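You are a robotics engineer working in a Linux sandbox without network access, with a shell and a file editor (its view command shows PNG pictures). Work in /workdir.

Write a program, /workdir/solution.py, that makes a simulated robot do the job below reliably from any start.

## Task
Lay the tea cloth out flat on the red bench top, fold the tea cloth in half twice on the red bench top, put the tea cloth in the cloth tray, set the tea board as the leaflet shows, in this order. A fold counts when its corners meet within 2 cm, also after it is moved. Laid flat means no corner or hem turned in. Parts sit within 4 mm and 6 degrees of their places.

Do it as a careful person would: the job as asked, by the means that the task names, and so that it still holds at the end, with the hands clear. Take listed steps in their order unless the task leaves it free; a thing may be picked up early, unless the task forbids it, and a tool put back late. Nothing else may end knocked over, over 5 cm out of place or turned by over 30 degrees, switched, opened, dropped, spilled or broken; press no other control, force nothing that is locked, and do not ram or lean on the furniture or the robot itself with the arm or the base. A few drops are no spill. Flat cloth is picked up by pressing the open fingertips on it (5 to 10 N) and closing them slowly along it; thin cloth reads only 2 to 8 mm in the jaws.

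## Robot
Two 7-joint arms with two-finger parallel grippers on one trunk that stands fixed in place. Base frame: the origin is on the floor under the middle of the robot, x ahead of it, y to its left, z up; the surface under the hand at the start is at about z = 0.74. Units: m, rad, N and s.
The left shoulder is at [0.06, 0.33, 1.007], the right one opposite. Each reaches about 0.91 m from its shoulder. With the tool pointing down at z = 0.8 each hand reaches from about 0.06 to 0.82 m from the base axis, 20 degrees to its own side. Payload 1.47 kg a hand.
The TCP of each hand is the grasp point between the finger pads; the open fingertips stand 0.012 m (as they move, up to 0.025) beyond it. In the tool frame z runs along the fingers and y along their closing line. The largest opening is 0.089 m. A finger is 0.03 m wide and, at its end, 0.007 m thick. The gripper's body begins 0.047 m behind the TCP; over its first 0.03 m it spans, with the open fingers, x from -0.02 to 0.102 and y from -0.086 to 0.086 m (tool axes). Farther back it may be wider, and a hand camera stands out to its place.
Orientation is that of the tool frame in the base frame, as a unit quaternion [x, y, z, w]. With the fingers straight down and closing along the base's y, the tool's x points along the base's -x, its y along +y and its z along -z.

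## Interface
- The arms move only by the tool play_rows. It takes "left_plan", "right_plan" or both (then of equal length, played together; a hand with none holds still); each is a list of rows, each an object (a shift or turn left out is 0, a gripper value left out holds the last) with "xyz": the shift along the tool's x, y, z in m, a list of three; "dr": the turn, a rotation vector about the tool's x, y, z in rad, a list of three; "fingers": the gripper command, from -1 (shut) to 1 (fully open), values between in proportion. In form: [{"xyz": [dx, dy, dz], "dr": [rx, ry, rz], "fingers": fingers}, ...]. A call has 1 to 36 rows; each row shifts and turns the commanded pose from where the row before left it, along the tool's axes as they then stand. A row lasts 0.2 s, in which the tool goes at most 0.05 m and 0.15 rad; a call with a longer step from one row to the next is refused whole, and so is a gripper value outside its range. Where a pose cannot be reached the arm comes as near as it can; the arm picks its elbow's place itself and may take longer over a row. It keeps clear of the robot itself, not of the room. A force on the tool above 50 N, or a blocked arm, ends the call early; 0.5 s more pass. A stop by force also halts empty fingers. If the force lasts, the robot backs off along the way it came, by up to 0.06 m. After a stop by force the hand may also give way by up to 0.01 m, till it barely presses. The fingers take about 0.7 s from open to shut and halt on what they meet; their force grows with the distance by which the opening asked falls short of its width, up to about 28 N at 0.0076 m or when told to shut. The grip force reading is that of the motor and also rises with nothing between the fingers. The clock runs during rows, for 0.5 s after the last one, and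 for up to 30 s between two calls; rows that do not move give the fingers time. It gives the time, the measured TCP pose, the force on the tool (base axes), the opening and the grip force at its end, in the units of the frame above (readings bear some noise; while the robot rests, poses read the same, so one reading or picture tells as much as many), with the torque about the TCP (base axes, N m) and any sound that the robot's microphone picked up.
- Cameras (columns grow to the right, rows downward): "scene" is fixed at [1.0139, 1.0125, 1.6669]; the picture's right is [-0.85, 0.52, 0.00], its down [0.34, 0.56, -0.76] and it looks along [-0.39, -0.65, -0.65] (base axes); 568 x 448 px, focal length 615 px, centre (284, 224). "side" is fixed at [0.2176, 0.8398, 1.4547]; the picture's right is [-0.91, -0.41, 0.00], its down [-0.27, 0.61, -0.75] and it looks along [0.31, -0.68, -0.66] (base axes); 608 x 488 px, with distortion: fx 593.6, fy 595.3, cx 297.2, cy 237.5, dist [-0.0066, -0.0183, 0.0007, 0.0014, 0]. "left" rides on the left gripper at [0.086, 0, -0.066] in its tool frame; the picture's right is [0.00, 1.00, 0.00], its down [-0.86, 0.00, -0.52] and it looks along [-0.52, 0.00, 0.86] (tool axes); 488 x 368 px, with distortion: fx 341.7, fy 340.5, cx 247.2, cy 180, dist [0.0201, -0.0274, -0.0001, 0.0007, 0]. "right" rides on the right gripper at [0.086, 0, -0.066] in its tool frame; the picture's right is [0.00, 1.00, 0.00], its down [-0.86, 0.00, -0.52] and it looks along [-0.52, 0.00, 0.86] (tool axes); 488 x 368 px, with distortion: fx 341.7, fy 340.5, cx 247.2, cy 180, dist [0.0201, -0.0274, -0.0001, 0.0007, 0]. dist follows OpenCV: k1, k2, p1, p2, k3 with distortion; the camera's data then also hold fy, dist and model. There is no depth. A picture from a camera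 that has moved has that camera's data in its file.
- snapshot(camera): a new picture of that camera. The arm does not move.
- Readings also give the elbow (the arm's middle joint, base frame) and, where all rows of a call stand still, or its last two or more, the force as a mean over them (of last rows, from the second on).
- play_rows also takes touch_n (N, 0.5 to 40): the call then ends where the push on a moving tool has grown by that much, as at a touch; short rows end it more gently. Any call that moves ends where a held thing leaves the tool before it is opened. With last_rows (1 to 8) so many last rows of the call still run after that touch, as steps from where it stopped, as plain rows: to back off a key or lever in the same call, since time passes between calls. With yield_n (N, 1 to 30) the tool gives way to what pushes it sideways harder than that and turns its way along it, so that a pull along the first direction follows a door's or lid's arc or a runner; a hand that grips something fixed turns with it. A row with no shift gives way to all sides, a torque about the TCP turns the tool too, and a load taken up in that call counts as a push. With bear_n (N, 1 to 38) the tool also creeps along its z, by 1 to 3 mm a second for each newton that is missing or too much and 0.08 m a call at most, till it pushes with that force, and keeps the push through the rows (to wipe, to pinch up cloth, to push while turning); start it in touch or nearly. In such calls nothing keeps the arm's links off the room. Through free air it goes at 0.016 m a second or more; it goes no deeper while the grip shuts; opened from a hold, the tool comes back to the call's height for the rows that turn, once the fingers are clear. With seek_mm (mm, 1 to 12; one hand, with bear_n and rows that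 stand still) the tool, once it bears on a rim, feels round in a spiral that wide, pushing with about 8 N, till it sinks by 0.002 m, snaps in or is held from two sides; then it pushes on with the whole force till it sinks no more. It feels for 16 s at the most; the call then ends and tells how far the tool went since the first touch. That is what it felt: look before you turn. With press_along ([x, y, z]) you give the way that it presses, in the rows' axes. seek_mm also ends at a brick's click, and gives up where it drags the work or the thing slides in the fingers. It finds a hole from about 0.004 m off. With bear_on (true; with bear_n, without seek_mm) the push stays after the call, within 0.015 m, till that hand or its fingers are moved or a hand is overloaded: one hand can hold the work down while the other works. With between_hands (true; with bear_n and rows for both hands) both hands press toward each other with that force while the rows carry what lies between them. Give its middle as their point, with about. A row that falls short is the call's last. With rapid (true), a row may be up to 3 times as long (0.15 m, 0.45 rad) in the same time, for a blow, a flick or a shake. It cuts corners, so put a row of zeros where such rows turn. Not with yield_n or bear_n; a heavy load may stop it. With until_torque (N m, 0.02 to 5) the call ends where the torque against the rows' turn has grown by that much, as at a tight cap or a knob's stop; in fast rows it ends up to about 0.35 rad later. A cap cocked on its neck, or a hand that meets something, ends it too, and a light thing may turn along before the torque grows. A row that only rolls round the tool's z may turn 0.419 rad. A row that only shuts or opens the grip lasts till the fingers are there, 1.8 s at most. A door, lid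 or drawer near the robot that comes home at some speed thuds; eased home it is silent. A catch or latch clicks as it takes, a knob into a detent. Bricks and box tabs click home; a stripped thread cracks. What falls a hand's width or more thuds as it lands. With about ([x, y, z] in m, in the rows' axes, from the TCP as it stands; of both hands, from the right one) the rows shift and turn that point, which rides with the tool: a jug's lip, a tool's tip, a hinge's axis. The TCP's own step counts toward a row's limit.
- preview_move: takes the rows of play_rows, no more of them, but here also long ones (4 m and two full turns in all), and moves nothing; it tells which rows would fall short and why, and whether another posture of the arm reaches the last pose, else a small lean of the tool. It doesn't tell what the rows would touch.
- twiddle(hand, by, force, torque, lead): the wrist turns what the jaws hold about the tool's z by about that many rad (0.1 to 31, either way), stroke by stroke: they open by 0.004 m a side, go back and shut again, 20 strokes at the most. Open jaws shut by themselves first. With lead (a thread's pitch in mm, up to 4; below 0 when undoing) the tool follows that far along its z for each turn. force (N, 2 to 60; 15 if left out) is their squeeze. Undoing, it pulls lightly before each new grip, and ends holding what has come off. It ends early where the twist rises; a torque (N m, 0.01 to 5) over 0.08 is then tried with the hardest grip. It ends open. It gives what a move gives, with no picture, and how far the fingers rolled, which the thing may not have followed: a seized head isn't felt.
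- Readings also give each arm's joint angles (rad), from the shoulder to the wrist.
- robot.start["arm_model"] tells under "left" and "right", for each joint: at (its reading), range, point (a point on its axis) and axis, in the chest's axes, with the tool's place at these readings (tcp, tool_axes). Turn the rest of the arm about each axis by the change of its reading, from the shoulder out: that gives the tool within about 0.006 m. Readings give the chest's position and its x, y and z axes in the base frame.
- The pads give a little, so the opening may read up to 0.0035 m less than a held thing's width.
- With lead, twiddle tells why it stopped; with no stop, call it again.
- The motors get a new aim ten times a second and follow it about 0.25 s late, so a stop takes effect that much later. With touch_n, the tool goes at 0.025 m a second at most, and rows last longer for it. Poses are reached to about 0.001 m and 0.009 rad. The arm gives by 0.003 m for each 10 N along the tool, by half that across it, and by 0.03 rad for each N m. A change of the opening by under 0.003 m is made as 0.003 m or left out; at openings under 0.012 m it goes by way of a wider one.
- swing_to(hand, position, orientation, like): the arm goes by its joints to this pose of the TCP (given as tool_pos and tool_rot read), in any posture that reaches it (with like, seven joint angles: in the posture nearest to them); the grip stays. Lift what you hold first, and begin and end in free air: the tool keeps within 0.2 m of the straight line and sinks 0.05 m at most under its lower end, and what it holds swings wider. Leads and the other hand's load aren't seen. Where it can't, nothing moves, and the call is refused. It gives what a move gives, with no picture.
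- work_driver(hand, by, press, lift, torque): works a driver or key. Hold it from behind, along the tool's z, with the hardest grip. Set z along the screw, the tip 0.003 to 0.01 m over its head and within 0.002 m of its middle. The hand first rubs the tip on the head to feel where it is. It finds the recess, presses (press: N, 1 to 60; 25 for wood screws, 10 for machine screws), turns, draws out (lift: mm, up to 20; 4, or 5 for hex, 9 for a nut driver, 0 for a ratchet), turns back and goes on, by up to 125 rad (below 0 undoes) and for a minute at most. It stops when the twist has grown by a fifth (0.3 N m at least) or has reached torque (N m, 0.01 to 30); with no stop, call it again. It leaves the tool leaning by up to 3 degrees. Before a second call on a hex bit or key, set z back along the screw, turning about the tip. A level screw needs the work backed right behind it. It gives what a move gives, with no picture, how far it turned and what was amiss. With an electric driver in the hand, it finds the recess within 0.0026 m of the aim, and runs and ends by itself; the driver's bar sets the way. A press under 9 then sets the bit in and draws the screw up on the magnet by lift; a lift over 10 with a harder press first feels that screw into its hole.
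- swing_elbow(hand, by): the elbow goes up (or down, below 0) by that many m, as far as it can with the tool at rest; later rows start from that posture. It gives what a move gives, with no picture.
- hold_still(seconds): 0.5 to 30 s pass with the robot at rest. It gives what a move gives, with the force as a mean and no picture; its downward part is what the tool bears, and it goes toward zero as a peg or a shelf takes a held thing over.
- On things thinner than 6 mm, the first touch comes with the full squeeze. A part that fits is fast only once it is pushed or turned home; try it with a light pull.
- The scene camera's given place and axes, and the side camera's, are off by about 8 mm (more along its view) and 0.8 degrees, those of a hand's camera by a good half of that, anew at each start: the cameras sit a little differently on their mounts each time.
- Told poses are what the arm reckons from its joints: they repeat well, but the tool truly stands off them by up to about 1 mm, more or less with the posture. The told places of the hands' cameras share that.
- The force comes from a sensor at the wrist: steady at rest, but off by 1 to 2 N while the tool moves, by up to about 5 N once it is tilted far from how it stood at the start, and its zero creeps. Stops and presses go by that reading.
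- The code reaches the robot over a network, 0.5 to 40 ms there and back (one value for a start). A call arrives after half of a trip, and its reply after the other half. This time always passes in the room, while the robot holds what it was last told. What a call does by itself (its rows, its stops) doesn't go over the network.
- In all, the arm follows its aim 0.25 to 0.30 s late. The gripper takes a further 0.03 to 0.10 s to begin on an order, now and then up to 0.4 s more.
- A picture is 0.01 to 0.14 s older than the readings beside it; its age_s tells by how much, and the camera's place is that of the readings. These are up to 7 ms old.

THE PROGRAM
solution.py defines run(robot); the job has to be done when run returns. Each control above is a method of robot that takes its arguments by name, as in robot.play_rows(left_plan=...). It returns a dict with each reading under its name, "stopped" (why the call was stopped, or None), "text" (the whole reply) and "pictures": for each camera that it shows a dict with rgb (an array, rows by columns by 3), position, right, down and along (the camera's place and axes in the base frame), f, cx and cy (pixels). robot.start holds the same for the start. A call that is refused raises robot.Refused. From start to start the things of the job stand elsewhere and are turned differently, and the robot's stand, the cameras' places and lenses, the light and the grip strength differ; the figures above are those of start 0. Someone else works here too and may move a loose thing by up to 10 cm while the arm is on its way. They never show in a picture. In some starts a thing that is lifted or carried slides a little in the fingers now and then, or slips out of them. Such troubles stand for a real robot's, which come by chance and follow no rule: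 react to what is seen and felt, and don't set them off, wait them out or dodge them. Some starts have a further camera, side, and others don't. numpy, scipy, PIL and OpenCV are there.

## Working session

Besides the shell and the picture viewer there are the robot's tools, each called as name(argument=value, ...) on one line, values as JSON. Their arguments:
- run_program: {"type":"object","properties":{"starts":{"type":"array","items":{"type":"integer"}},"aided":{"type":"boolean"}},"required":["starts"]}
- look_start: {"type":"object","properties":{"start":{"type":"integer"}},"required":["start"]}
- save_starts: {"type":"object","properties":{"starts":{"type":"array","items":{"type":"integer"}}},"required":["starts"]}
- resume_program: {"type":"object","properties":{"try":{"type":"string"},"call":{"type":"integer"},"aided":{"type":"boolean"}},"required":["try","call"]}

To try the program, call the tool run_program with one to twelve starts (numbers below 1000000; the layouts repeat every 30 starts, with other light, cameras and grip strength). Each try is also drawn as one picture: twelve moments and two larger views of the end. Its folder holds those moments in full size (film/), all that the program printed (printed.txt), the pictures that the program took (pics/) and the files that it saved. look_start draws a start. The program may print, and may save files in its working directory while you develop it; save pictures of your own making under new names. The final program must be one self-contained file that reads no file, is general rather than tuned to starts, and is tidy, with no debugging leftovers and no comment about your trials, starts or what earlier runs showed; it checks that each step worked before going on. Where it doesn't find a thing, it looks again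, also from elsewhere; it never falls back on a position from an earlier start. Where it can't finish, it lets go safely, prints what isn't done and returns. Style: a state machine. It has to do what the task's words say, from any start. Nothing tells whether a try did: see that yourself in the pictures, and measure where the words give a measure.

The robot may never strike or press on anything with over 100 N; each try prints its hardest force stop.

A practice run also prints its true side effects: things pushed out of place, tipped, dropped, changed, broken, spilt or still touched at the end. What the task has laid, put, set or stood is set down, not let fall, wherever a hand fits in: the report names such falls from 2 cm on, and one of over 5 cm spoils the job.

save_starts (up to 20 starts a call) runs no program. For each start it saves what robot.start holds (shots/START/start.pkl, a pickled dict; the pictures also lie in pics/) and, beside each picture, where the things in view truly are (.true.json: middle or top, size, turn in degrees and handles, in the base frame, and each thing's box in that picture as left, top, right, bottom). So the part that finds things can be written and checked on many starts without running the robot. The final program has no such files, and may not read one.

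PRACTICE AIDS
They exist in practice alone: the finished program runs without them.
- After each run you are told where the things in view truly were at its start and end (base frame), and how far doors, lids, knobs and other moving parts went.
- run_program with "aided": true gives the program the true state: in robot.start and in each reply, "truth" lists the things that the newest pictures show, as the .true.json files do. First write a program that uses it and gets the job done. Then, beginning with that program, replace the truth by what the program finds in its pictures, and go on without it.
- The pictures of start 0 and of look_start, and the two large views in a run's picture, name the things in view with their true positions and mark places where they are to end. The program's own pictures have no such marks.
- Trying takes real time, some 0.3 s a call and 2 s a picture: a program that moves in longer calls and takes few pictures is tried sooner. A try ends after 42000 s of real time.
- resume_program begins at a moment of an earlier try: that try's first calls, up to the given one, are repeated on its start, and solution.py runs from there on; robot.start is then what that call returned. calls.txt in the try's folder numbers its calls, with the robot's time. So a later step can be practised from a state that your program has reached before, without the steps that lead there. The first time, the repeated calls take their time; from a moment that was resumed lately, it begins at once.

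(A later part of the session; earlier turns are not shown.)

```bash
cd /workdir; sed -n 420,870p dev/m_cloth.py
```

```text
        arms.grip([holder], OPEN)
        arms.shift([holder], [0, SIDE[holder] * 0.15, 0.03])
        return taker

    def look_past(self, holder):
        """Looks at the cloth with the free hand, and returns the corners that show."""
        corners = self.look(OTHER[holder], self.bench.zone - [0, SIDE[holder] * 0.03]).corners
        if not corners:
            raise Trouble("no corner of the cloth shows")
        return corners

    def hoist(self, holder):
        self.arms.move({holder: self.hang(holder, 0.44), OTHER[holder]: self.arms.rest[OTHER[holder]]})
        if self.arms.askew(holder):
            self.arms.swing(holder, self.hang(holder, 0.44))
        if not self.holds(holder):
            raise Trouble("the cloth has left the hand")

    def lay_kite(self, holder, length, turn):
        """Lays down what hangs from one hand, so that its lowest corner trails flat. Returns that corner."""
        bench, side = self.bench, SIDE[holder]
        end = np.array([max(bench.zone[0] - 0.2, bench.near + 0.01), bench.zone[1] + side * 0.15])
        while reach(holder, end) < 0.29:
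            end[0] += 0.005
        depth = min(bench.far - 0.04, bench.zone[0] + 0.2) - end[0]
        trail = heading(-side * max(np.arccos(min(depth / (length + 0.07), 1)), 0.5))
        poses = [tips_at(holder, end + trail * far, high, -side * (PI / 2 + turn)) for far, high in lay_track(length, 0.045)]
        self.hoist(holder)
        self.arms.move({holder: poses[0]})
        self.arms.move({holder: poses[1:]}, step=0.03)
        return max(self.look_past(holder), key=lambda corner: corner.at @ trail)

    def pinch_hem(self, hand, corner, hem, width, skip=0.0):
        """Pinches along a hem while the other hand holds the cloth."""
        way, other = corner.hems[hem].way, corner.hems[1 - hem].way
        place = corner.at + way * (0.008 + skip) + HEM_INSET * unit(other - way * (other @ way))
        turn = wrap(PI / 2 - angle_of(SIDE[hand] * (place + way * width - self.arms.tip(OTHER[hand])[:2])))
        self.pinch({hand: (place, way, self.grip_yaw(hand, place, way, turn))}, width)

    def side_corner(self, holder):
        """The corner that lies a hem's length from a hand, and the number of that hem; or None."""
        held, found = self.arms.tip(holder)[:2], []
        for corner in self.look_past(holder):
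            aims = [hem.way @ unit(held - corner.at) for hem in corner.hems]
            hem = int(np.argmax(aims))
            if (0.2 < norm(held - corner.at) < 0.325 and corner.skew < 0.35 and aims[hem] > 0.8
                    and corner.hems[hem].length > 0.07 and corner.hems[1 - hem].length > 0.025):
                found.append((corner, hem))
        return max(found, key=lambda option: option[0].at[0], default=None)

    def open_kite(self, holder, length, turn, least):
        """From a hold on one corner, lays the cloth out by a second one. Returns whether that one showed.
        It goes on only if the trailing corner has a straight hem of the least length."""
        hand = OTHER[holder]
        corner = self.lay_kite(holder, length, turn)
        hem = int(corner.hems[1].length > corner.hems[0].length)
        dbg(log, "kite", turn, [h.length for h in corner.hems])
        if corner.hems[hem].length < least:
            return False
        self.pinch_hem(hand, corner, hem, 0.07, np.clip(corner.hems[hem].length - 0.085, 0, 0.05))
        self.lay_pair(1, 0.255, 0.42, holder)
        self.unpinch([hand])
        self.retire([hand])
        found = self.side_corner(holder)
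        if not found:
            return False
        corner, hem = found
        self.pinch_hem(hand, corner, hem, PLEAT)
        self.lay_pair(-1, 0.29, 0.32, holder, SIDE[holder] * 0.04)
        self.arms.grip([holder], 0.05)
        self.retire([holder])
        self.unpinch([hand])
        self.retire([hand])
        return True

    def stretch(self, most):
        arms = self.arms
        apart = arms.tip("left") - arms.tip("right")
        arms.move({hand: arms.pose(hand) + np.r_[SIDE[hand] * unit(apart) * (most - norm(apart)) / 2, 0, 0, 0] for hand in HANDS},
                  step=0.005, touch_n=1.5)
        dbg(log, "stretch", norm(apart), norm(arms.tip("left") - arms.tip("right")))
        return norm(arms.tip("left") - arms.tip("right"))

    def lay_pair(self, trail, length, most, holder=None, aside=0.0, press=True):
        """Lifts what both hands hold, squares it to the robot and lays it down, trailing to +x or -x.
        A holder has a corner, not a pleat. Without one, the bench's edge scrapes out what is turned under."""
        arms, zone = self.arms, self.bench.zone
        apart = (arms.tip("left") - arms.tip("right"))[:2]
        middle = (arms.tip("left") + arms.tip("right"))[:2] / 2
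        turn = wrap(PI / 2 - angle_of(apart))
        yaws = {hand: arms.pose(hand)[3] for hand in HANDS}
        turns = {hand: twist(hand, zone, -SIDE[hand] * PI / 2) - twist(hand, zone, yaws[hand]) if hand == holder else turn for hand in HANDS}

        def both(centre, high, span, done, lean):
            line = heading(angle_of(apart) + done * turn)
            return {hand: tips_at(hand, centre + SIDE[hand] * line * span / 2, high, yaws[hand] + done * turns[hand],
                                  -SIDE[hand] * lean * line - [np.interp(centre[0], [0.15, 0.33], [0.8, 0]) * (high > 0.15), 0]) for hand in HANDS}

        def follow(stages, step):
            arms.move({hand: [stage[hand] for stage in stages] for hand in HANDS}, step=step)

        def crowding(end):
            places = [end + [0, SIDE[hand] * (most - 0.04 + 0.1 * (hand != holder)) / 2] for hand in HANDS]
            return max(0.025 - self.bench.surroundings(places)[0].min(), 0)

        x = max(zone[0] - trail * (CLOTH_SIDE / 2 - HEM_INSET), 0.28)
        end = min((np.array([x, zone[1] + aside + shift]) for shift in (0, 0.02, -0.02, 0.04, -0.04, 0.06, -0.06)), key=crowding)
        room = self.bench.far - 0.03 - end[0] if trail > 0 else end[0] - 0.2
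        track = lay_track(length, np.clip(room - length - 0.025, 0.01, 0.05))
        if trail < 0 and not holder and end[0] - self.bench.near < 0.42:
            track = scrape_track(end[0] - self.bench.near)
        start, top = end + [trail * track[0][0], 0], track[0][1] + 0.02
        span = min(norm(apart) - 0.005, 0.29)
        lifted = middle + 0.6 * (zone - middle)
        follow([both(middle, 0.08, span, 0, 0.1), both(lifted, top, span, 0, 0.2)]
               + [both(lifted + done * (start - lifted), top, span, done, 0.2) for done in (0.25, 0.5, 0.75, 1)], 0.035)
        span = self.stretch(most) - 0.004
        follow([both(end + [trail * far, 0], high, span, 1, 0.2 * min(high / 0.1, 1)) for far, high in track[:-1]]
               + [both(end, 0.028, span, 1, 0)] + press * [both(end, 0.006, span - 0.03, 1, 0)], 0.03)

    def drag(self, ways, width):
        """Presses each hand on the cloth at the first of its poses, and takes it through the others."""
        arms = self.arms
        arms.move({hand: [way[0] + [0, 0, z, 0, 0, 0] for z in (0.14, 0.05)] for hand, way in ways.items()}, width=width)
        for hand in ways:
            arms.shift([hand], [0, 0, -0.063], step=0.005, touch_n=3)
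        dbg(st, arms, "pressed", list(ways))
        if max(arms.tip(hand)[2] for hand in ways) > BENCH_Z + 0.025:
            raise Trouble("something hard lies under the cloth")
        arms.move({hand: way + np.array([0, 0, arms.pose(hand)[2] - way[0][2], 0, 0, 0]) for hand, way in ways.items()}, step=0.015, bear_n=5)
        dbg(st, arms, "drawn", list(ways))
        self.lift_off(list(ways))

    def lift_off(self, hands):
        """Takes hands off the cloth, slowly at first, and opens them in case it has caught between the fingers."""
        self.arms.nudge({hand: [np.array([0, 0, z]) for z in (0.0007,) * 5 + (0.01, 0.015)] for hand in hands})
        self.arms.grip(hands, 0.06)
        self.retire(hands)

    def slide_way(self, sight, points, way, most):
        """The poses, by hand, for sliding the cloth by the foremost of some points as far as there is room, and how far that is."""
        offsets = points - sight.centre
        place = points[np.argmax(offsets @ way - 0.7 * abs(offsets @ across(way)))]
        runs = np.linspace(0, max(most, 0), int(abs(most) / 0.02) + 2)
        outlines = sight.edge[::8] + runs[:, None, None] * way
        room = np.minimum(self.bench.surroundings(outlines)[0].min(-1), self.bench.inset(outlines))
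        free = (room > np.minimum(room[0] - 0.002, 0.008)).all(1)
        options = []
        for hand, turn in product(HANDS, (0, 0.8, -0.8, 1.5, -1.5)):
            places = place + runs[:, None] * way
            poses = np.array([tips_at(hand, at, 0.003, easy_yaw(hand, places.mean(0)) + turn) for at in places])
            gaps = self.bench.gaps(poses, 0.03)
            count = max(np.argmin(np.r_[free & (gaps > 0.007) & (abs(reach(hand, places) - 0.505) < 0.225), False]), 1)
            options.append((runs[count - 1] + min(gaps[:count].min(), 0.02) - 0.05 * abs(reach(hand, places).mean() - 0.47) - 0.003 * abs(turn),
                            {hand: poses[:count]}, runs[count - 1]))
        return max(options, key=lambda option: option[0])[1:]

    def slide_heap(self, sight):
        """Slides the cloth as it lies to the work place. Returns whether the way was free."""
        by = self.bench.zone - sight.centre
        ways, run = self.slide_way(sight, sight.core, unit(by), norm(by))
        dbg(log, "slide", by, run)
        if run > 0.03:
            self.drag(ways, 0.03)
        return run > 0.03

    def shift_heap(self, sight):
        """Slides the cloth away from what stands by it, or else lifts it away."""
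        bench = self.bench
        options = [(way, *self.slide_way(sight, sight.core, way, 0.16)) for way in FAN[::2]]
        _, ways, run = max(options, key=lambda option: 2 * option[2] - norm(sight.centre + option[2] * option[0] - bench.zone))
        dbg(log, "shift", run)
        if run > 0.07:
            self.drag(ways, 0.03)
            return
        places = bench.zone + np.mgrid[-0.1:0.11:0.02, -0.2:0.21:0.02].reshape(2, -1).T
        room = np.min([bench.surroundings(places)[0].min(-1), bench.inset(places), norm(places - sight.centre)], axis=0)
        hand = self.take_up(sight, 0)
        self.arms.move({hand: [tips_at(hand, places[np.argmax(room)], z, PI) for z in (0.42, 0.04)]}, step=0.03)
        self.arms.grip([hand], 0.05)
        self.arms.shift([hand], [0, 0, 0.05], step=0.02, rapid=False)
        self.retire([hand])

    def tow(self, sight, tried):
        """Slides the cloth away from a blunt corner or a short side, so that what is turned under rolls out.
        It favours ways that were not tried lately, and returns the one it took, or None."""
        middle = sight.quad.mean(0)
        blunt = np.clip((sight.cuts - 0.006) / 0.012, 0, 1.5)
        short = np.clip((CLOTH_SIDE - norm(sight.middles - np.roll(sight.middles, 2, 0))) / 0.02, 0, 1.5)
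        options = []
        for start, need in zip([*sight.quad, *sight.middles], [*blunt, *(short + 0.4 * (blunt + np.roll(blunt, 1)))]):
            way, off = unit(middle - start), sight.centre - self.bench.zone
            ways, run = self.slide_way(sight, sight.inner, way, np.sqrt(max(TOW_RANGE ** 2 - (off @ across(way)) ** 2, 0)) - off @ way)
            if run > 0.05:
                options.append(((need + 0.4) * min(run, 0.11) / (1 + 3 * sum(max(way @ old - 0.5, 0) * 2 for old in tried)), way, ways, run))
        if not options:
            return None
        _, way, ways, run = max(options, key=lambda option: option[0])
        dbg(log, "tow", way, run, list(ways), "blunt", blunt, "short", short)
        self.drag(ways, 0.03)
        return way

    def draw_ways(self, left, right, body):
        """The cost and each hand's poses for drawing two spots apart and square to the robot, in the work place."""
        middle, turn = (left + right) / 2, wrap(PI / 2 - angle_of(left - right))
        end = self.bench.zone + [0.11 * np.sign(across(left - right) @ (body - middle)), 0]
        shares = np.linspace(0, 1, 7)
        spans = np.maximum(np.interp(shares, [0, 0.4, 1], [0, 0.24, 0.275]), norm(left - right))

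        def way(hand, offset):
            poses = []
            for share, span in zip(shares, spans):
                inward = -SIDE[hand] * turned(unit(left - right), share * turn)
                spot, yaw = middle + share * (end - middle) - inward * span / 2, angle_of(inward) + offset
                lean = tips_at(hand, spot, 0, yaw, np.interp(span, [0.17, 0.26], [0.3, 0.01]) * inward)[4:]
                poses.append(tips_at(hand, spot + 0.027 * lean, 0.003, yaw, lean))
            twists = np.unwrap([twist(hand, pose, pose[3]) for pose in poses])
            return (0.3 * abs(offset) + 10 * max(abs(twists).max() - 2.6, 0) + 5 * max(norm(poses[0][4:]) - 0.5, 0)
                    + 1000 * max(0.012 - self.bench.gaps(poses, 0.014).min(), 0)), np.array(poses)

        costs, ways = zip(*[min((way(hand, offset) for offset in np.linspace(-1.5, 1.5, 7)), key=lambda option: option[0]) for hand in HANDS])
        gap = min(arm_gap(dict(zip(HANDS, poses))) for poses in zip(*ways))
        return sum(costs) + 0.5 * abs(turn) + 300 * max(-gap, 0), dict(zip(HANDS, ways))

    def draw_hem(self, sight, skip):
        """Presses on both ends of a hem and draws it straight, skipping so many of the likelier ones. Returns whether it had room."""
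        pairs = sight.slack_hems()[:4]
        pairs = dbg(pick_pairs, self, sight, pairs, skip)
        for pair in pairs[skip:] + pairs[:skip]:
            cost, ways = min((self.draw_ways(*ends, sight.centre) for ends in (pair, pair[::-1])), key=lambda option: option[0])
            dbg(log, "draw cost %.2f" % cost)
            if cost < 5:
                self.drag(ways, 0.014)
                return True
        return False

    def grips_at(self, hem, trail):
        """How hard it is to pinch both ends of a hem and to square it to the robot, so that the cloth trails along x; and the grips."""
        ends = dict(zip(HANDS, hem[::trail]))
        turn = wrap(PI / 2 - angle_of(ends["left"][0] - ends["right"][0]))
        grips = {}
        for hand, (at, way) in ends.items():
            place = at + 0.007 * way + trail * SIDE[hand] * HEM_INSET * across(way)
            grips[hand] = place, way, self.grip_yaw(hand, place, way, turn)
        strain = self.strain({hand: place + PLEAT * way for hand, (place, way, _) in grips.items()}, {hand: grips[hand][2] for hand in HANDS})
        return 0.5 * abs(turn) + strain + 9 * (abs(turn) > 2.2), grips

    def hem_grips(self, sight, trails=(1, -1), last_trail=0):
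        """The grips and the way of trailing for each hem that both hands can take. On a cloth that is
        nearly flat, those come first that let its faults trail over the bench's edge, in another way than last time."""
        found, sides = [], sight.straight_sides() if sight.open_share() > 0.8 else []
        for hem in sides or sight.whole_hems():
            options = [(*self.grips_at(hem, trail), trail) for trail in trails]
            dbg(log, "hem", hem[0][1], np.array([option[0] for option in options]))
            options = [(cost + 2 * (trail > 0 and bool(sides)), grips, trail) for cost, grips, trail in options if cost < 2.5]
            if options:
                cost, grips, trail = min(options, key=lambda option: option[0])
                inward = across(hem[0][1])
                cost += 2 * (inward[0] * last_trail > 0.7) - 300 * sight.fault_towards(inward)
                found.append((cost if sides else len(found), grips, trail))
        return [option[1:] for option in sorted(found, key=lambda option: option[0])]

    def lay_anew(self, grips, trail):
        """Takes the cloth by both ends of a hem and lays it out again."""
        self.pinch(grips, PLEAT)
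        self.lay_pair(trail, 0.285, norm(self.arms.tip("left") - self.arms.tip("right")) + 0.03)
        self.unpinch(HANDS)
        self.retire(HANDS)

    def turn_over(self, grips):
        """Takes the cloth by a hem and lays it on its other face. That hem stays folded over."""
        arms = self.arms
        self.pinch(grips, PLEAT)
        self.lay_pair(1, 0.285, norm(arms.tip("left") - arms.tip("right")) + 0.03, press=False)
        arms.grip(HANDS, 0.03)
        arms.move({hand: [arms.pose(hand) + [x, 0, z, 0, 0, 0] for x, z in ((-0.01, -0.017), (-0.06, -0.02))] for hand in HANDS}, step=0.012, rapid=False)
        self.lift_off(HANDS)

    def pull_apart(self, tips, cuts):
        """Holds the cloth down near the blunter of two opposite corners and draws out the other one."""
        arms = self.arms
        insets = 0.035 + np.minimum(2 * np.maximum(cuts - 0.005, 0), 0.12)
        insets[np.argmin(cuts)] += 0.008
        options = []
        for order in ((0, 1), (1, 0)):
            ends = dict(zip(HANDS, order))
            outward = {hand: unit(tips[end] - tips[1 - end]) for hand, end in ends.items()}
            places = {hand: tips[end] - insets[end] * outward[hand] for hand, end in ends.items()}
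            yaws = {hand: self.grip_yaw(hand, places[hand], outward[hand]) for hand in HANDS}
            options.append((self.strain(places, yaws) - outward["left"][1], ends, outward, places, yaws))
        _, ends, outward, places, yaws = min(options, key=lambda option: option[0])
        arms.move({hand: [tips_at(hand, places[hand], z, yaws[hand]) for z in (0.1, 0.025)] for hand in HANDS}, width=0)
        for hand in HANDS:
            arms.shift([hand], [0, 0, -0.033], step=0.005, touch_n=2)
        drawer = next(hand for hand in HANDS if ends[hand] == np.argmin(cuts))
        pull = np.clip(0.426 - norm(tips[0] - tips[1]), 0.007, 0.06)
        count = int(pull / 0.006) + 1
        arms.nudge({hand: [np.zeros(3)] + [np.r_[outward[hand] * pull / count * (hand == drawer), 0]] * count for hand in HANDS}, bear_n=4)
        dbg(st, arms, "pulled %.3f" % pull)
        self.lift_off(HANDS)

    def smooth(self, sight):
        """Draws out both diagonals, the one with the blunter corner last."""
        for i in sorted((0, 1), key=lambda i: sight.cuts[i::2].max()):
            self.pull_apart(sight.tips[i::2], sight.cuts[i::2])


class Strip:
    """The once-folded cloth. Places on it are given from its right loose corner: along the hems, and back to the fold."""

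    def __init__(self, corners):
        self.corners, self.along = corners, unit(corners[1] - corners[0])
        self.back = -across(self.along)

    def at(self, a, b):
        return self.corners[0] + a * self.along + b * self.back

    def holding(self, a, b, high, lean):
        """The pose in which the right hand keeps the short side square, with its fingers leaning along the hems."""
        slanted = rotation(np.r_[0, 0, 0, angle_of(-self.back), -0.33 * self.back])
        return tips_at("right", self.at(a, b), high, *attitude(Rot.from_rotvec(np.r_[lean * self.back, 0]).as_matrix() @ slanted))


class Folder(Cloth):
    """Folds the flat cloth and puts it away."""

    def fold_first(self, sight):
        """Lifts the middle line at both hems and lays the halves down together, keeping hold of it.
        Returns where the loose corners should lie."""
        arms = self.arms
        ends = {hand: sight.middles[np.argmax(SIDE[hand] * sight.middles[:, 1])] for hand in HANDS}
        line = unit(ends["left"] - ends["right"])
        ends = {hand: ends[hand] - SIDE[hand] * 0.012 * line for hand in HANDS}
        way, todo = across(line), HANDS
        for aside in (0, 0.003, -0.003):
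            self.pinch({hand: (ends[hand] + way * (aside - 0.0235), way, angle_of(-SIDE[hand] * line)) for hand in todo}, 0.04, 0, 0.01)
            todo = [hand for hand in todo if arms.width(hand) > 0.005]
            if not todo:
                break
            self.unpinch(todo, 0.04, 0)
        else:
            raise Trouble("the middle line does not come up cleanly")
        half = np.array([0, norm(ends["left"] - ends["right"]) / 2])
        track = lay_track(0.137, np.clip(self.bench.fold[0] - 0.41, 0.03, 0.06))
        ways = {}
        for hand in HANDS:
            lay = [tips_at(hand, self.bench.fold + SIDE[hand] * half - [far, 0], max(high, 0.02), -SIDE[hand] * PI / 2,
                           [-0.8 * (1 - (high - 0.01) / track[0][1]), 0]) for far, high in track]
            ways[hand] = [tips_at(hand, arms.tip(hand), 0.19, arms.pose(hand)[3]), lay[0] + [0, 0, 0.03, 0, 0, 0], *lay]
        arms.move({hand: way[:3] for hand, way in ways.items()}, step=0.03)
        arms.wait(0.5)
        arms.move({hand: way[3:] for hand, way in ways.items()}, step=0.02)
        return self.bench.fold + np.array([[-0.129, -CLOTH_SIDE / 2], [-0.129, CLOTH_SIDE / 2]])

    def loose_corners(self, expected):
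        """The loose corners at the right and the left end of the once-folded cloth."""
        corners = self.look("left", expected.mean(0) + [0.04, 0], 0.42).corners
        found = np.array([min([corner.at for corner in corners] + [place + 1], key=lambda at: norm(at - place)) for place in expected])
        dbg(log, "loose", found, "off", (found - expected) * 1000)
        if norm(found - expected).max() > 0.04:
            raise Trouble("the first fold is not clean")
        return found

    def take_side(self, corners):
        """The left hand raises the fold, so that the right can take the short side by its faces."""
        arms = self.arms
        self.slip_off("left", 0.016, tips_at("left", arms.tip("left") + [0.02, 0, 0], 0.12, -PI / 2))
        strip = Strip(self.loose_corners(corners))
        along, back, at = strip.along, strip.back, strip.at

        def ridge(a, b, high, lean=0.4):
            return tips_at("left", at(a, b), high, angle_of(-along), -0.5 * along - lean * back)

        def side(a, high=0.026):
            return pose_at("right", above(at(a, 0.077), high), angle_of(-back) + 1.2, 1.1 * along, tip_length(SIDE_OPENING))

        arms.move({"left": ridge(0.117, 0.135, 0.14)}, width=0.045)
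        arms.move({"right": tips_at("right", at(0.024, 0.107), 0.06, angle_of(along), -0.5 * back), "left": ridge(0.117, 0.135, 0.1)}, step=0.02)
        arms.move({"left": ridge(0.085, 0.11, 0.025)}, step=0.015)
        arms.grip(["left"], 0)
        dbg(st, arms, "ridge", ["left"])
        if not self.holds("left"):
            raise Trouble("the fold was missed")
        self.slip_off("right", 0.016, tips_at("right", at(-0.05, 0.13), 0.13, angle_of(along) + 0.3, 0.3 * along - 0.2 * back), side(-0.04, 0.1))
        arms.move({"left": ridge(0.091, 0.09, 0.068)}, step=0.015)
        for depth in (0.036, 0.045):
            arms.move({"right": side(-0.035, 0.04)}, width=SIDE_OPENING)
            dbg(side_shot, arms, "right", "raised")
            arms.move({"right": [side(-0.015), side(depth)]}, step=0.01)
            dbg(side_shot, arms, "right", "in")
            arms.grip(["right"], 0)
            dbg(st, arms, "side", ["right"])
            dbg(side_shot, arms, "right", "shut")
            if 0.0018 < arms.width("right") < 0.005:
                break
            arms.grip(["right"], SIDE_OPENING)
            arms.move({"right": side(-0.015)}, step=0.01, rapid=False)
        else:
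            raise Trouble("the short side was not taken whole")
        arms.move({"right": strip.holding(depth - 0.005, 0.055, 0.026, 0.7), "left": ridge(0.077, 0.122, 0.018, 0.6)}, step=0.01)
        self.slip_off("left", 0.02, ridge(0.177, 0.14, 0.15, 0))
        arms.shift(["right"], np.r_[-0.015 * along, 0], step=0.01)
        return strip.corners

    def fold_second(self, corners):
        """Turns over the short side that the right hand holds. Returns the middle of the folded cloth."""
        arms, strip = self.arms, Strip(self.loose_corners(corners))
        chord, length = strip.back @ (arms.tip("right")[:2] - strip.corners[0]), norm(strip.corners[1] - strip.corners[0])
        dbg(log, "chord %.3f tip to far end %.3f length %.3f" % (chord, norm(arms.tip("right")[:2] - strip.corners[1] - chord * strip.back), length))
        dbg(side_shot, arms, "right", "flat")
        arms.park(["left"])
        end = length - 0.043
        arms.move({"right": [strip.holding(end - to_go, chord + b, high, lean) for to_go, b, high, lean in FLAP_TRACK]}, step=0.02)
        dbg(scene_spread, arms, "held")
        self.slip_off("right", 0.02, tips_at("right", strip.at(end + 0.04, chord + 0.02), 0.11, angle_of(-strip.back)))
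        self.retire(["right"])
        return strip.at(0.75 * length, CLOTH_SIDE / 4)

    def squeeze_edge(self, edge, way, yaw):
        """Takes all layers at an edge, with one finger on them and the other on the bench. Returns how far in it holds."""
        arms = self.arms
        for depth in (0.043, 0.05, 0.038):
            width = depth + 0.008
            middle = edge + way * (depth - width / 2)
            arms.move({"left": [pose_at("left", above(middle, z), yaw, 0.1 * way, tip_length(width)) for z in (0.08, 0.035)]}, width=width)
            arms.shift(["left"], [0, 0, BENCH_Z - 0.008 - arms.tip("left")[2]], step=0.005, touch_n=3)
            self.inward["left"] = rotation(arms.pose("left")).T @ np.r_[way, 0]
            self.slide_jaws(["left"], np.r_[np.arange(width, 0.0125, -0.004), 0], 1, 7)
            dbg(st, arms, "shut", ["left"])
            arms.shift(["left"], [0, 0, 0.015], step=0.0075)
            dbg(st, arms, "edge", ["left"])
            if 0.0028 < arms.width("left") < 0.011:
                return depth
            self.unpinch(["left"], width, 1, 0.004)
        raise Trouble("the grip does not hold all layers")

    def stow(self, edge, places, yaws):
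        """Takes the folded cloth by the edge of its first fold and draws it over the bench and the tray's rim."""
        arms = self.arms
        ways = np.c_[np.cos(yaws), np.sin(yaws)]
        arms.move({"left": tips_at("left", edge, 0.14, yaws[0] + PI / 2)})
        depth = self.squeeze_edge(edge, -ways[0], yaws[0] + PI / 2)
        spots = places + ((arms.tip("left")[:2] - places[0]) @ ways[0]) * ways
        to_go = np.r_[np.cumsum(norm(np.diff(spots, axis=0))[::-1])[::-1], 0]
        heights = np.interp(to_go, [0, 0.03, 0.08, 0.2, 0.28], [0.016, 0.04, 0.06, 0.06, 0.02])
        poses = [tips_at("left", spot, height, yaw + PI / 2, -0.1 * way) for spot, height, yaw, way in zip(spots, heights, yaws, ways)]
        arms.move({"left": poses[1:]}, step=0.02)
        dbg(st, arms, "in tray", ["left"])
        self.unpinch(["left"], depth + 0.004, 1, 0.009)
```

```bash
cd /workdir; cat dev/m_job.py; cat dev/m_arm.py
```

```text
class Job:
    """The state machine. Each state is a method that returns the name of the next one."""

    STEPS = ("lay the cloth flat", "fold the cloth twice", "put the cloth in the tray", "set the tea board")
    STATES = {  # how often a state may be entered, and the state that follows if it goes wrong
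        "wake": (3, "wake"), "clear": (30, "survey"), "survey": (20, "survey"), "shift_heap": (4, "survey"),
        "judge": (250, "survey"), "slide_heap": (30, "judge"), "draw_hem": (40, "judge"), "lay_anew": (40, "judge"),
        "tow": (70, "judge"), "smooth": (50, "judge"), "turn_over": (12, "judge"),
        "take_up": (9, "judge"), "hang": (45, "judge"), "open_kite": (36, "judge"),
        "fold": (7, "judge"), "stow": (9, "survey"), "judge_tray": (10, "survey"), "set_board": (50, "survey")}
    MEANS = {  # from how large a share of the cloth on which means are tried in turn, while none gets it further
        0.8: "smooth tow" + " lay_anew smooth smooth" * 3 + " tow turn_over" + " lay_anew smooth smooth" * 3,
        0.6: "tow lay_anew tow tow lay_anew draw_hem lay_anew",
        0.0: "lay_anew draw_hem lay_anew draw_hem lay_anew draw_hem lay_anew"}

    def __init__(self, robot):
        self.arms = Arms(robot)
        self.bench = Bench(self.arms)
        self.parts = Parts(self.arms, self.bench)
        self.spreader = Spreader(self.arms, self.bench)
        self.folder = Folder(self.arms, self.bench)
        self.done, self.tries = 0, Counter()
        self.cloth_at = self.sight = self.holder = self.length = None
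        self.start_afresh(0.0)

    def start_afresh(self, share):
        """Forgets which means were tried, as the cloth lies in a new way."""
        self.best_share, self.lately, self.towed, self.trail = share, Counter(), [], 0

    def work(self):
        state = "wake"
        state = dbg(restore, self, state)
        while state:
            dbg(enter, self, state)
            most, fallback = self.STATES[state]
            self.tries[state] += 1
            self.lately[state] += 1
            if self.tries[state] > most:
                break
            try:
                state = getattr(self, state)()
            except (Trouble, ValueError, IndexError) as trouble:
                print("%s: %s" % (state, trouble))
                dbg(trouble_log, self, trouble)
                self.let_go()
                state = fallback
        self.let_go()
        if self.done < len(self.STEPS):
            print("Not done: " + ", ".join(self.STEPS[self.done:]))

    def let_go(self):
        """Frees both hands and takes them to their places of rest."""
        for _ in range(3):
            try:
                if self.bench.zone is not None:
                    self.spreader.let_go()
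                self.arms.park(HANDS)
                return
            except Trouble as trouble:
                dbg(log, "TROUBLE in let_go", trouble)
                print("letting go: %s" % trouble)
                self.arms.untangle()

    def wake(self):
        for hand in HANDS:
            self.arms.swing(hand, HOME[hand])
        self.bench.survey()
        self.bench.calibrate()
        self.bench.choose_zone()
        dbg(log, "zone", self.bench.zone, "near", self.bench.near, "far", self.bench.far, "parts", len(self.bench.loose))
        return "clear"

    def survey(self):
        self.bench.survey()
        return "set_board" if self.done >= 3 else "clear"

    def clear(self):
        """Moves one part out of the way of the cloth."""
        bench = self.bench

        def cost(places):
            return (norm(places - part.at) + 0.4 * (reach("left", places) > 0.68) + 9 * (bench.tray.distance(places) < 0.1)
                    + np.where(bench.out_of_way(places) > 0.012, 0, np.inf))

        blocking = sorted((part for part in bench.loose if bench.out_of_way(part.at) < 0), key=lambda part: -bench.out_of_way(part.at))
        for part in blocking:
            if self.parts.move_aside(part, cost):
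                return "clear"
        for hand in HANDS:
            self.parts.retire(hand)
        self.cloth_at = bench.heap_middle()
        if self.cloth_at is None:
            return "judge_tray"
        bench.clutter &= ~bench.heap
        hidden = len(bench.loose) < len(SEATS) and not self.tries["judge"] and not self.tries["shift_heap"]
        return "shift_heap" if hidden or blocking and self.tries["shift_heap"] < 3 else "judge"

    def shift_heap(self):
        """Takes the cloth off parts that it hides or hems in."""
        sight = self.spreader.look("left", self.cloth_at, 0.45)
        self.arms.park(["left"])
        self.spreader.shift_heap(sight)
        return "survey"

    def judge(self):
        """Looks how the cloth lies, and picks the means to get it flat."""
        sight = self.sight = self.spreader.look("left", self.cloth_at, 0.53)
        self.arms.park(["left"])
        self.cloth_at, share = sight.centre, sight.open_share()
        if sight.is_stack():
            return "stow" if self.done == 2 else "take_up"
        if not self.best_share - 0.2 < share < self.best_share + 0.03:
            self.start_afresh(share)
        if norm(sight.centre - self.bench.zone) > TOW_RANGE + 0.02 and self.lately["slide_heap"] < 2:
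            return "slide_heap"
        self.done = int(sight.is_flat())
        if self.done:
            return "fold" if share > 0.99 or self.lately["smooth"] > 1 else "smooth"
        sharp = share > 0.8 and sight.cuts.max() < BLUNT and self.lately["smooth"] < 2
        barred = {"smooth": sight.cuts.max() > 0.07, "tow": sharp,
                  "lay_anew": not self.spreader.hem_grips(sight), "turn_over": not self.spreader.hem_grips(sight, [-1])}
        due = Counter()
        for state in next(means for least, means in self.MEANS.items() if share > least).split():
            due[state] += 1
            if self.lately[state] < due[state] and not barred.get(state):
                return state
        return "take_up"

    def slide_heap(self):
        if self.spreader.slide_heap(self.sight):
            self.cloth_at = self.bench.zone
        return "judge"

    def draw_hem(self):
        if self.spreader.draw_hem(self.sight, self.lately["draw_hem"] - 1):
            self.cloth_at = self.bench.zone
        return "judge"

    def tow(self):
        way = self.spreader.tow(self.sight, self.towed)
        if way is not None:
            self.towed.append(way)
            self.cloth_at = self.bench.zone
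        return "judge"

    def take_up(self):
        self.start_afresh(0.0)
        self.done, self.length, self.cloth_at = 0, 0.0, self.bench.zone
        self.holder = self.spreader.take_up(self.sight, 2.4 * self.tries["take_up"])
        return "hang"

    def hang(self):
        """Passes the cloth from hand to hand by its lowest tip, till it hangs from a corner."""
        tip = self.spreader.hanging_tip(self.holder, 0.43 if self.length else 0.35)
        self.length = -tip[2]
        if self.length > 0.315:
            return "open_kite"
        if self.lately["hang"] > 4:
            raise Trouble("the cloth does not come to hang from a corner")
        self.holder = self.spreader.take_tip(self.holder, tip)
        return "hang"

    def open_kite(self):
        before = self.lately["open_kite"] - 1
        if before == 3:
            raise Trouble("the cloth does not open from this corner")
        opened = self.spreader.open_kite(self.holder, self.length, PI * (before % 2), 0.1 if before < 2 else 0)
        return "judge" if opened else "open_kite"

    def lay_anew(self):
        self.cloth_at = self.bench.zone
        options = self.spreader.hem_grips(self.sight, last_trail=self.trail)
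        grips, self.trail = options[0 if self.sight.open_share() > 0.8 else (self.lately["lay_anew"] - 1) % len(options)]
        self.spreader.lay_anew(grips, self.trail)
        return "judge"

    def turn_over(self):
        self.cloth_at, self.trail = self.bench.zone, 1
        self.spreader.turn_over(self.spreader.hem_grips(self.sight, [-1])[0][0])
        return "judge"

    def smooth(self):
        self.spreader.smooth(self.sight)
        return "judge"

    def fold(self):
        self.start_afresh(0.0)
        self.cloth_at = self.folder.fold_second(self.folder.take_side(self.folder.fold_first(self.sight)))
        sight = self.folder.look("left", self.cloth_at, 0.35, 0.008)
        dbg(corner_shots, self, sight, "bench")
        if not sight.is_stack():
            raise Trouble("the folds are not clean")
        self.done = 2
        return "stow"

    def stow(self):
        """Draws the folded cloth into the tray, unless a part has to be moved out of its way first."""
        bench = self.bench
        bench.find_tray()
        sight = self.folder.look("left", self.cloth_at, 0.35, 0.008)
        self.cloth_at = sight.centre
        if not sight.is_stack():
            raise Trouble("the folds are not clean")
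        tail, edge = sight.middles[np.argsort(sight.middles[:, 0])[[0, -1]]]
        bench.track = bench.tow_track(tail, angle_of(edge - tail), 10)
        if self.lately["stow"] == 1 and any(bench.off_track(part.at) < -0.02 for part in bench.loose):
            self.arms.park(["left"])
            return "survey"
        self.folder.stow(edge, *bench.track)
        return "judge_tray"

    def judge_tray(self):
        """Looks whether the cloth lies in the tray as it was folded; if not, it is taken out again."""
        tray = self.bench.tray
        self.sight = self.folder.look("left", tray.centre, 0.35, 0.013, tray)
        dbg(corner_shots, self, self.sight, "tray")
        self.arms.park(["left"])
        if self.done < 2 or not self.sight.is_stack() or tray.distance(self.sight.edge).max() > 0:
            return "take_up"
        self.done = 3
        return "survey"

    def set_board(self):
        """Checks the board, and brings the next part of the leaflet nearer to it or sets it."""
        bench = self.bench
        view = self.parts.review_board()
        seat = next((seat for seat in SEATS if seat not in bench.seated), None)
        if seat is None:
            self.done = 4
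            return None
        bench.loose = [part for part in bench.loose if not part.base]
        bench.loose += self.parts.strays(view, seat)
        parts = sorted((part for part in bench.loose if part.kind is seat.kind), key=lambda part: (-part.base, norm(part.at - bench.board.centre)))
        if not parts:
            raise Trouble("the %s is not in view" % seat.kind.name)
        if not self.parts.bring_near(parts[0], seat):
            self.parts.seat(parts[0], seat)
        return "set_board"
HOME = {"left": np.array([0.44, 0.45, 1.1, PI, 0, 0]), "right": np.array([0.5, -0.27, 1.1, PI, 0, 0])}


class Arms:
    """Moves both arms through lists of poses and keeps the last readings."""

    def __init__(self, robot):
        self.robot = robot
        self.last = robot.start
        self.mounts = {hand: np.zeros(6) for hand in HANDS}
        self.rest = {"left": pose_at("left", [0.42, 0.58, 1.08], PI), "right": pose_at("right", [0.5, -0.35, 1.08], PI)}

    def pose(self, hand):
        yaw, lean = attitude(Rot.from_quat(self.last[hand + "_tool_rot"]).as_matrix())
        return np.r_[self.last[hand + "_tool_pos"], yaw, lean]

    def width(self, hand):
        return self.last[hand + "_width"]

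    def tip(self, hand):
        pose = self.pose(hand)
        return pose[:3] + tip_length(self.width(hand)) * rotation(pose)[:, 2]

    def call(self, control, **arguments):
        try:
            self.last = control(**arguments)
        except self.robot.Refused as refusal:
            raise Trouble("a call was refused: %s" % refusal) from None
        return self.last["stopped"]

    def play(self, plans, **options):
        return self.call(self.robot.play_rows, **{hand + "_plan": rows for hand, rows in plans.items()}, **options)

    def rows(self, ways, step, turn):
        tracks = {}
        for hand, way in ways.items():
            track = np.vstack([self.pose(hand), way])
            track[:, 3] = [easy_yaw(hand, p) + twist(hand, p, p[3]) for p in track]
            tracks[hand] = track
        legs = np.diff(np.array(list(tracks.values())), axis=1)
        counts = np.ceil(np.maximum(norm(legs[..., :3]) / step, norm(legs[..., 3:]) / turn).max(0) + 1e-6).astype(int)
        plans = {}
        for hand, track in tracks.items():
            poses = np.vstack([track[:1]] + [np.linspace(track[i], track[i + 1], n + 1)[1:] for i, n in enumerate(counts)])
            turns = [rotation(p) for p in poses]
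            plans[hand] = [{"xyz": (turns[i].T @ (poses[i + 1, :3] - poses[i, :3])).tolist(),
                            "dr": Rot.from_matrix(turns[i].T @ turns[i + 1]).as_rotvec().tolist()}
                           for i in range(len(poses) - 1)]
        return plans

    def move(self, ways, step=0.045, turn=0.13, width=None, **options):
        """Takes each hand through its poses. Returns why it stopped if options allow a stop."""
        ways = {hand: np.array([pose_at(hand, p[:3], p[3], p[4:]) for p in np.atleast_2d(way)]) for hand, way in ways.items()}
        if step <= 0.005:
            self.wait(0.5)
        plans = self.rows(ways, step, turn)
        if width is not None:
            for rows in plans.values():
                rows[0]["fingers"] = finger_command(width)
        for first in range(0, len(next(iter(plans.values()))), 36):
            stopped = self.play({hand: rows[first:first + 36] for hand, rows in plans.items()}, **options)
            if stopped and options:
                return stopped
            if stopped:
                raise Trouble("a move was stopped: " + str(stopped))
        for hand, way in ways.items():
            if norm(self.pose(hand)[:3] - way[-1, :3]) > (0.04 if "bear_n" in options else 0.015):
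                dbg(log, "SHORT", hand, way[-1], self.pose(hand), self.last[hand + "_joint angles"])
                raise Trouble("the %s hand fell short" % hand)
        return None

    def shift(self, hands, by, **options):
        return self.move({hand: self.pose(hand) + np.r_[by, 0, 0, 0] for hand in hands}, **options)

    def nudge(self, steps, **options):
        """Shifts each hand by its steps from where it was last told to be, as while it presses on something."""
        return self.play({hand: [{"xyz": (rotation(self.pose(hand)).T @ step).tolist()} for step in own]
                          for hand, own in steps.items()}, **options)

    def grip(self, hands, width):
        self.play({hand: [{"fingers": finger_command(width)}] for hand in hands})

    def wait(self, seconds):
        self.call(self.robot.hold_still, seconds=seconds)

    def swing(self, hand, pose):
        """Goes to a pose by the joints, into the posture with the elbow up and the wrist untwisted."""
        bearing = easy_yaw(hand, pose) - PI
        like = [-SIDE[hand] * bearing, -0.3, 0, 2.0, 0, 1.4, 0]
        self.call(self.robot.swing_to, hand=hand, position=pose[:3].tolist(), like=like,
                  orientation=Rot.from_matrix(rotation(pose)).as_quat().tolist())

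    def askew(self, hand):
        """Whether an elbow has wandered aside."""
        return abs(self.last[hand + "_joint angles"][2]) > 0.5 or self.last[hand + "_elbow"][2] < SHOULDER[hand][2] + 0.2

    def halfway(self, hand):
        """A pose on the way to the place of rest that keeps the wrist away from the shoulder."""
        pose = self.pose(hand)
        middle = (pose + self.rest[hand]) / 2
        middle[:2] += unit(middle[:2] - SHOULDER[hand][:2]) * max(0.44 - reach(hand, middle), 0)
        middle[3] = easy_yaw(hand, middle) + (twist(hand, pose, pose[3]) + twist(hand, self.rest[hand], PI)) / 2
        return middle

    def park(self, hands):
        """Takes hands that are in free air to their places of rest, and brings back their elbows.
        The right elbow comes back first, as a wall may stand on its side."""
        ways = {hand: [self.halfway(hand), self.rest[hand]] for hand in hands
                if norm(self.pose(hand)[:3] - self.rest[hand][:3]) > 0.01 and not (hand == "right" and self.askew(hand))}
        if ways:
            self.move(ways)
        for hand in filter(self.askew, hands):
            dbg(log, "straighten", hand, np.array(self.last[hand + "_joint angles"][:3]), self.pose(hand)[:3])
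            if hand == "right" and arm_gap({hand: HOME[hand], "left": self.pose("left")}) > 0.1:
                self.swing(hand, HOME[hand])
                self.move({hand: self.rest[hand]})
            else:
                self.swing(hand, self.rest[hand])

    def untangle(self):
        """Frees arms that have run into each other or to the end of a joint."""
        for hand in 2 * HANDS:
            with suppress(Trouble):
                self.shift([hand], [0, 0, 0.05], step=0.02, rapid=False)
            with suppress(Trouble):
                self.shift([hand], 0.1 * unit(HOME[hand][:3] - self.pose(hand)[:3]), step=0.02, rapid=False)
        for hand in 2 * HANDS:
            with suppress(Trouble):
                self.swing(hand, HOME[hand])

    def view(self, hand, settle=0.5):
        self.wait(settle)
        self.shot = self.robot.snapshot(camera=hand)
        view = View(self.shot["pictures"][hand], self.width(hand), self.mounts[hand])
        view.hide(*arm_balls(OTHER[hand], self.pose(OTHER[hand]), np.array(self.last[OTHER[hand] + "_elbow"])))
        return view
```

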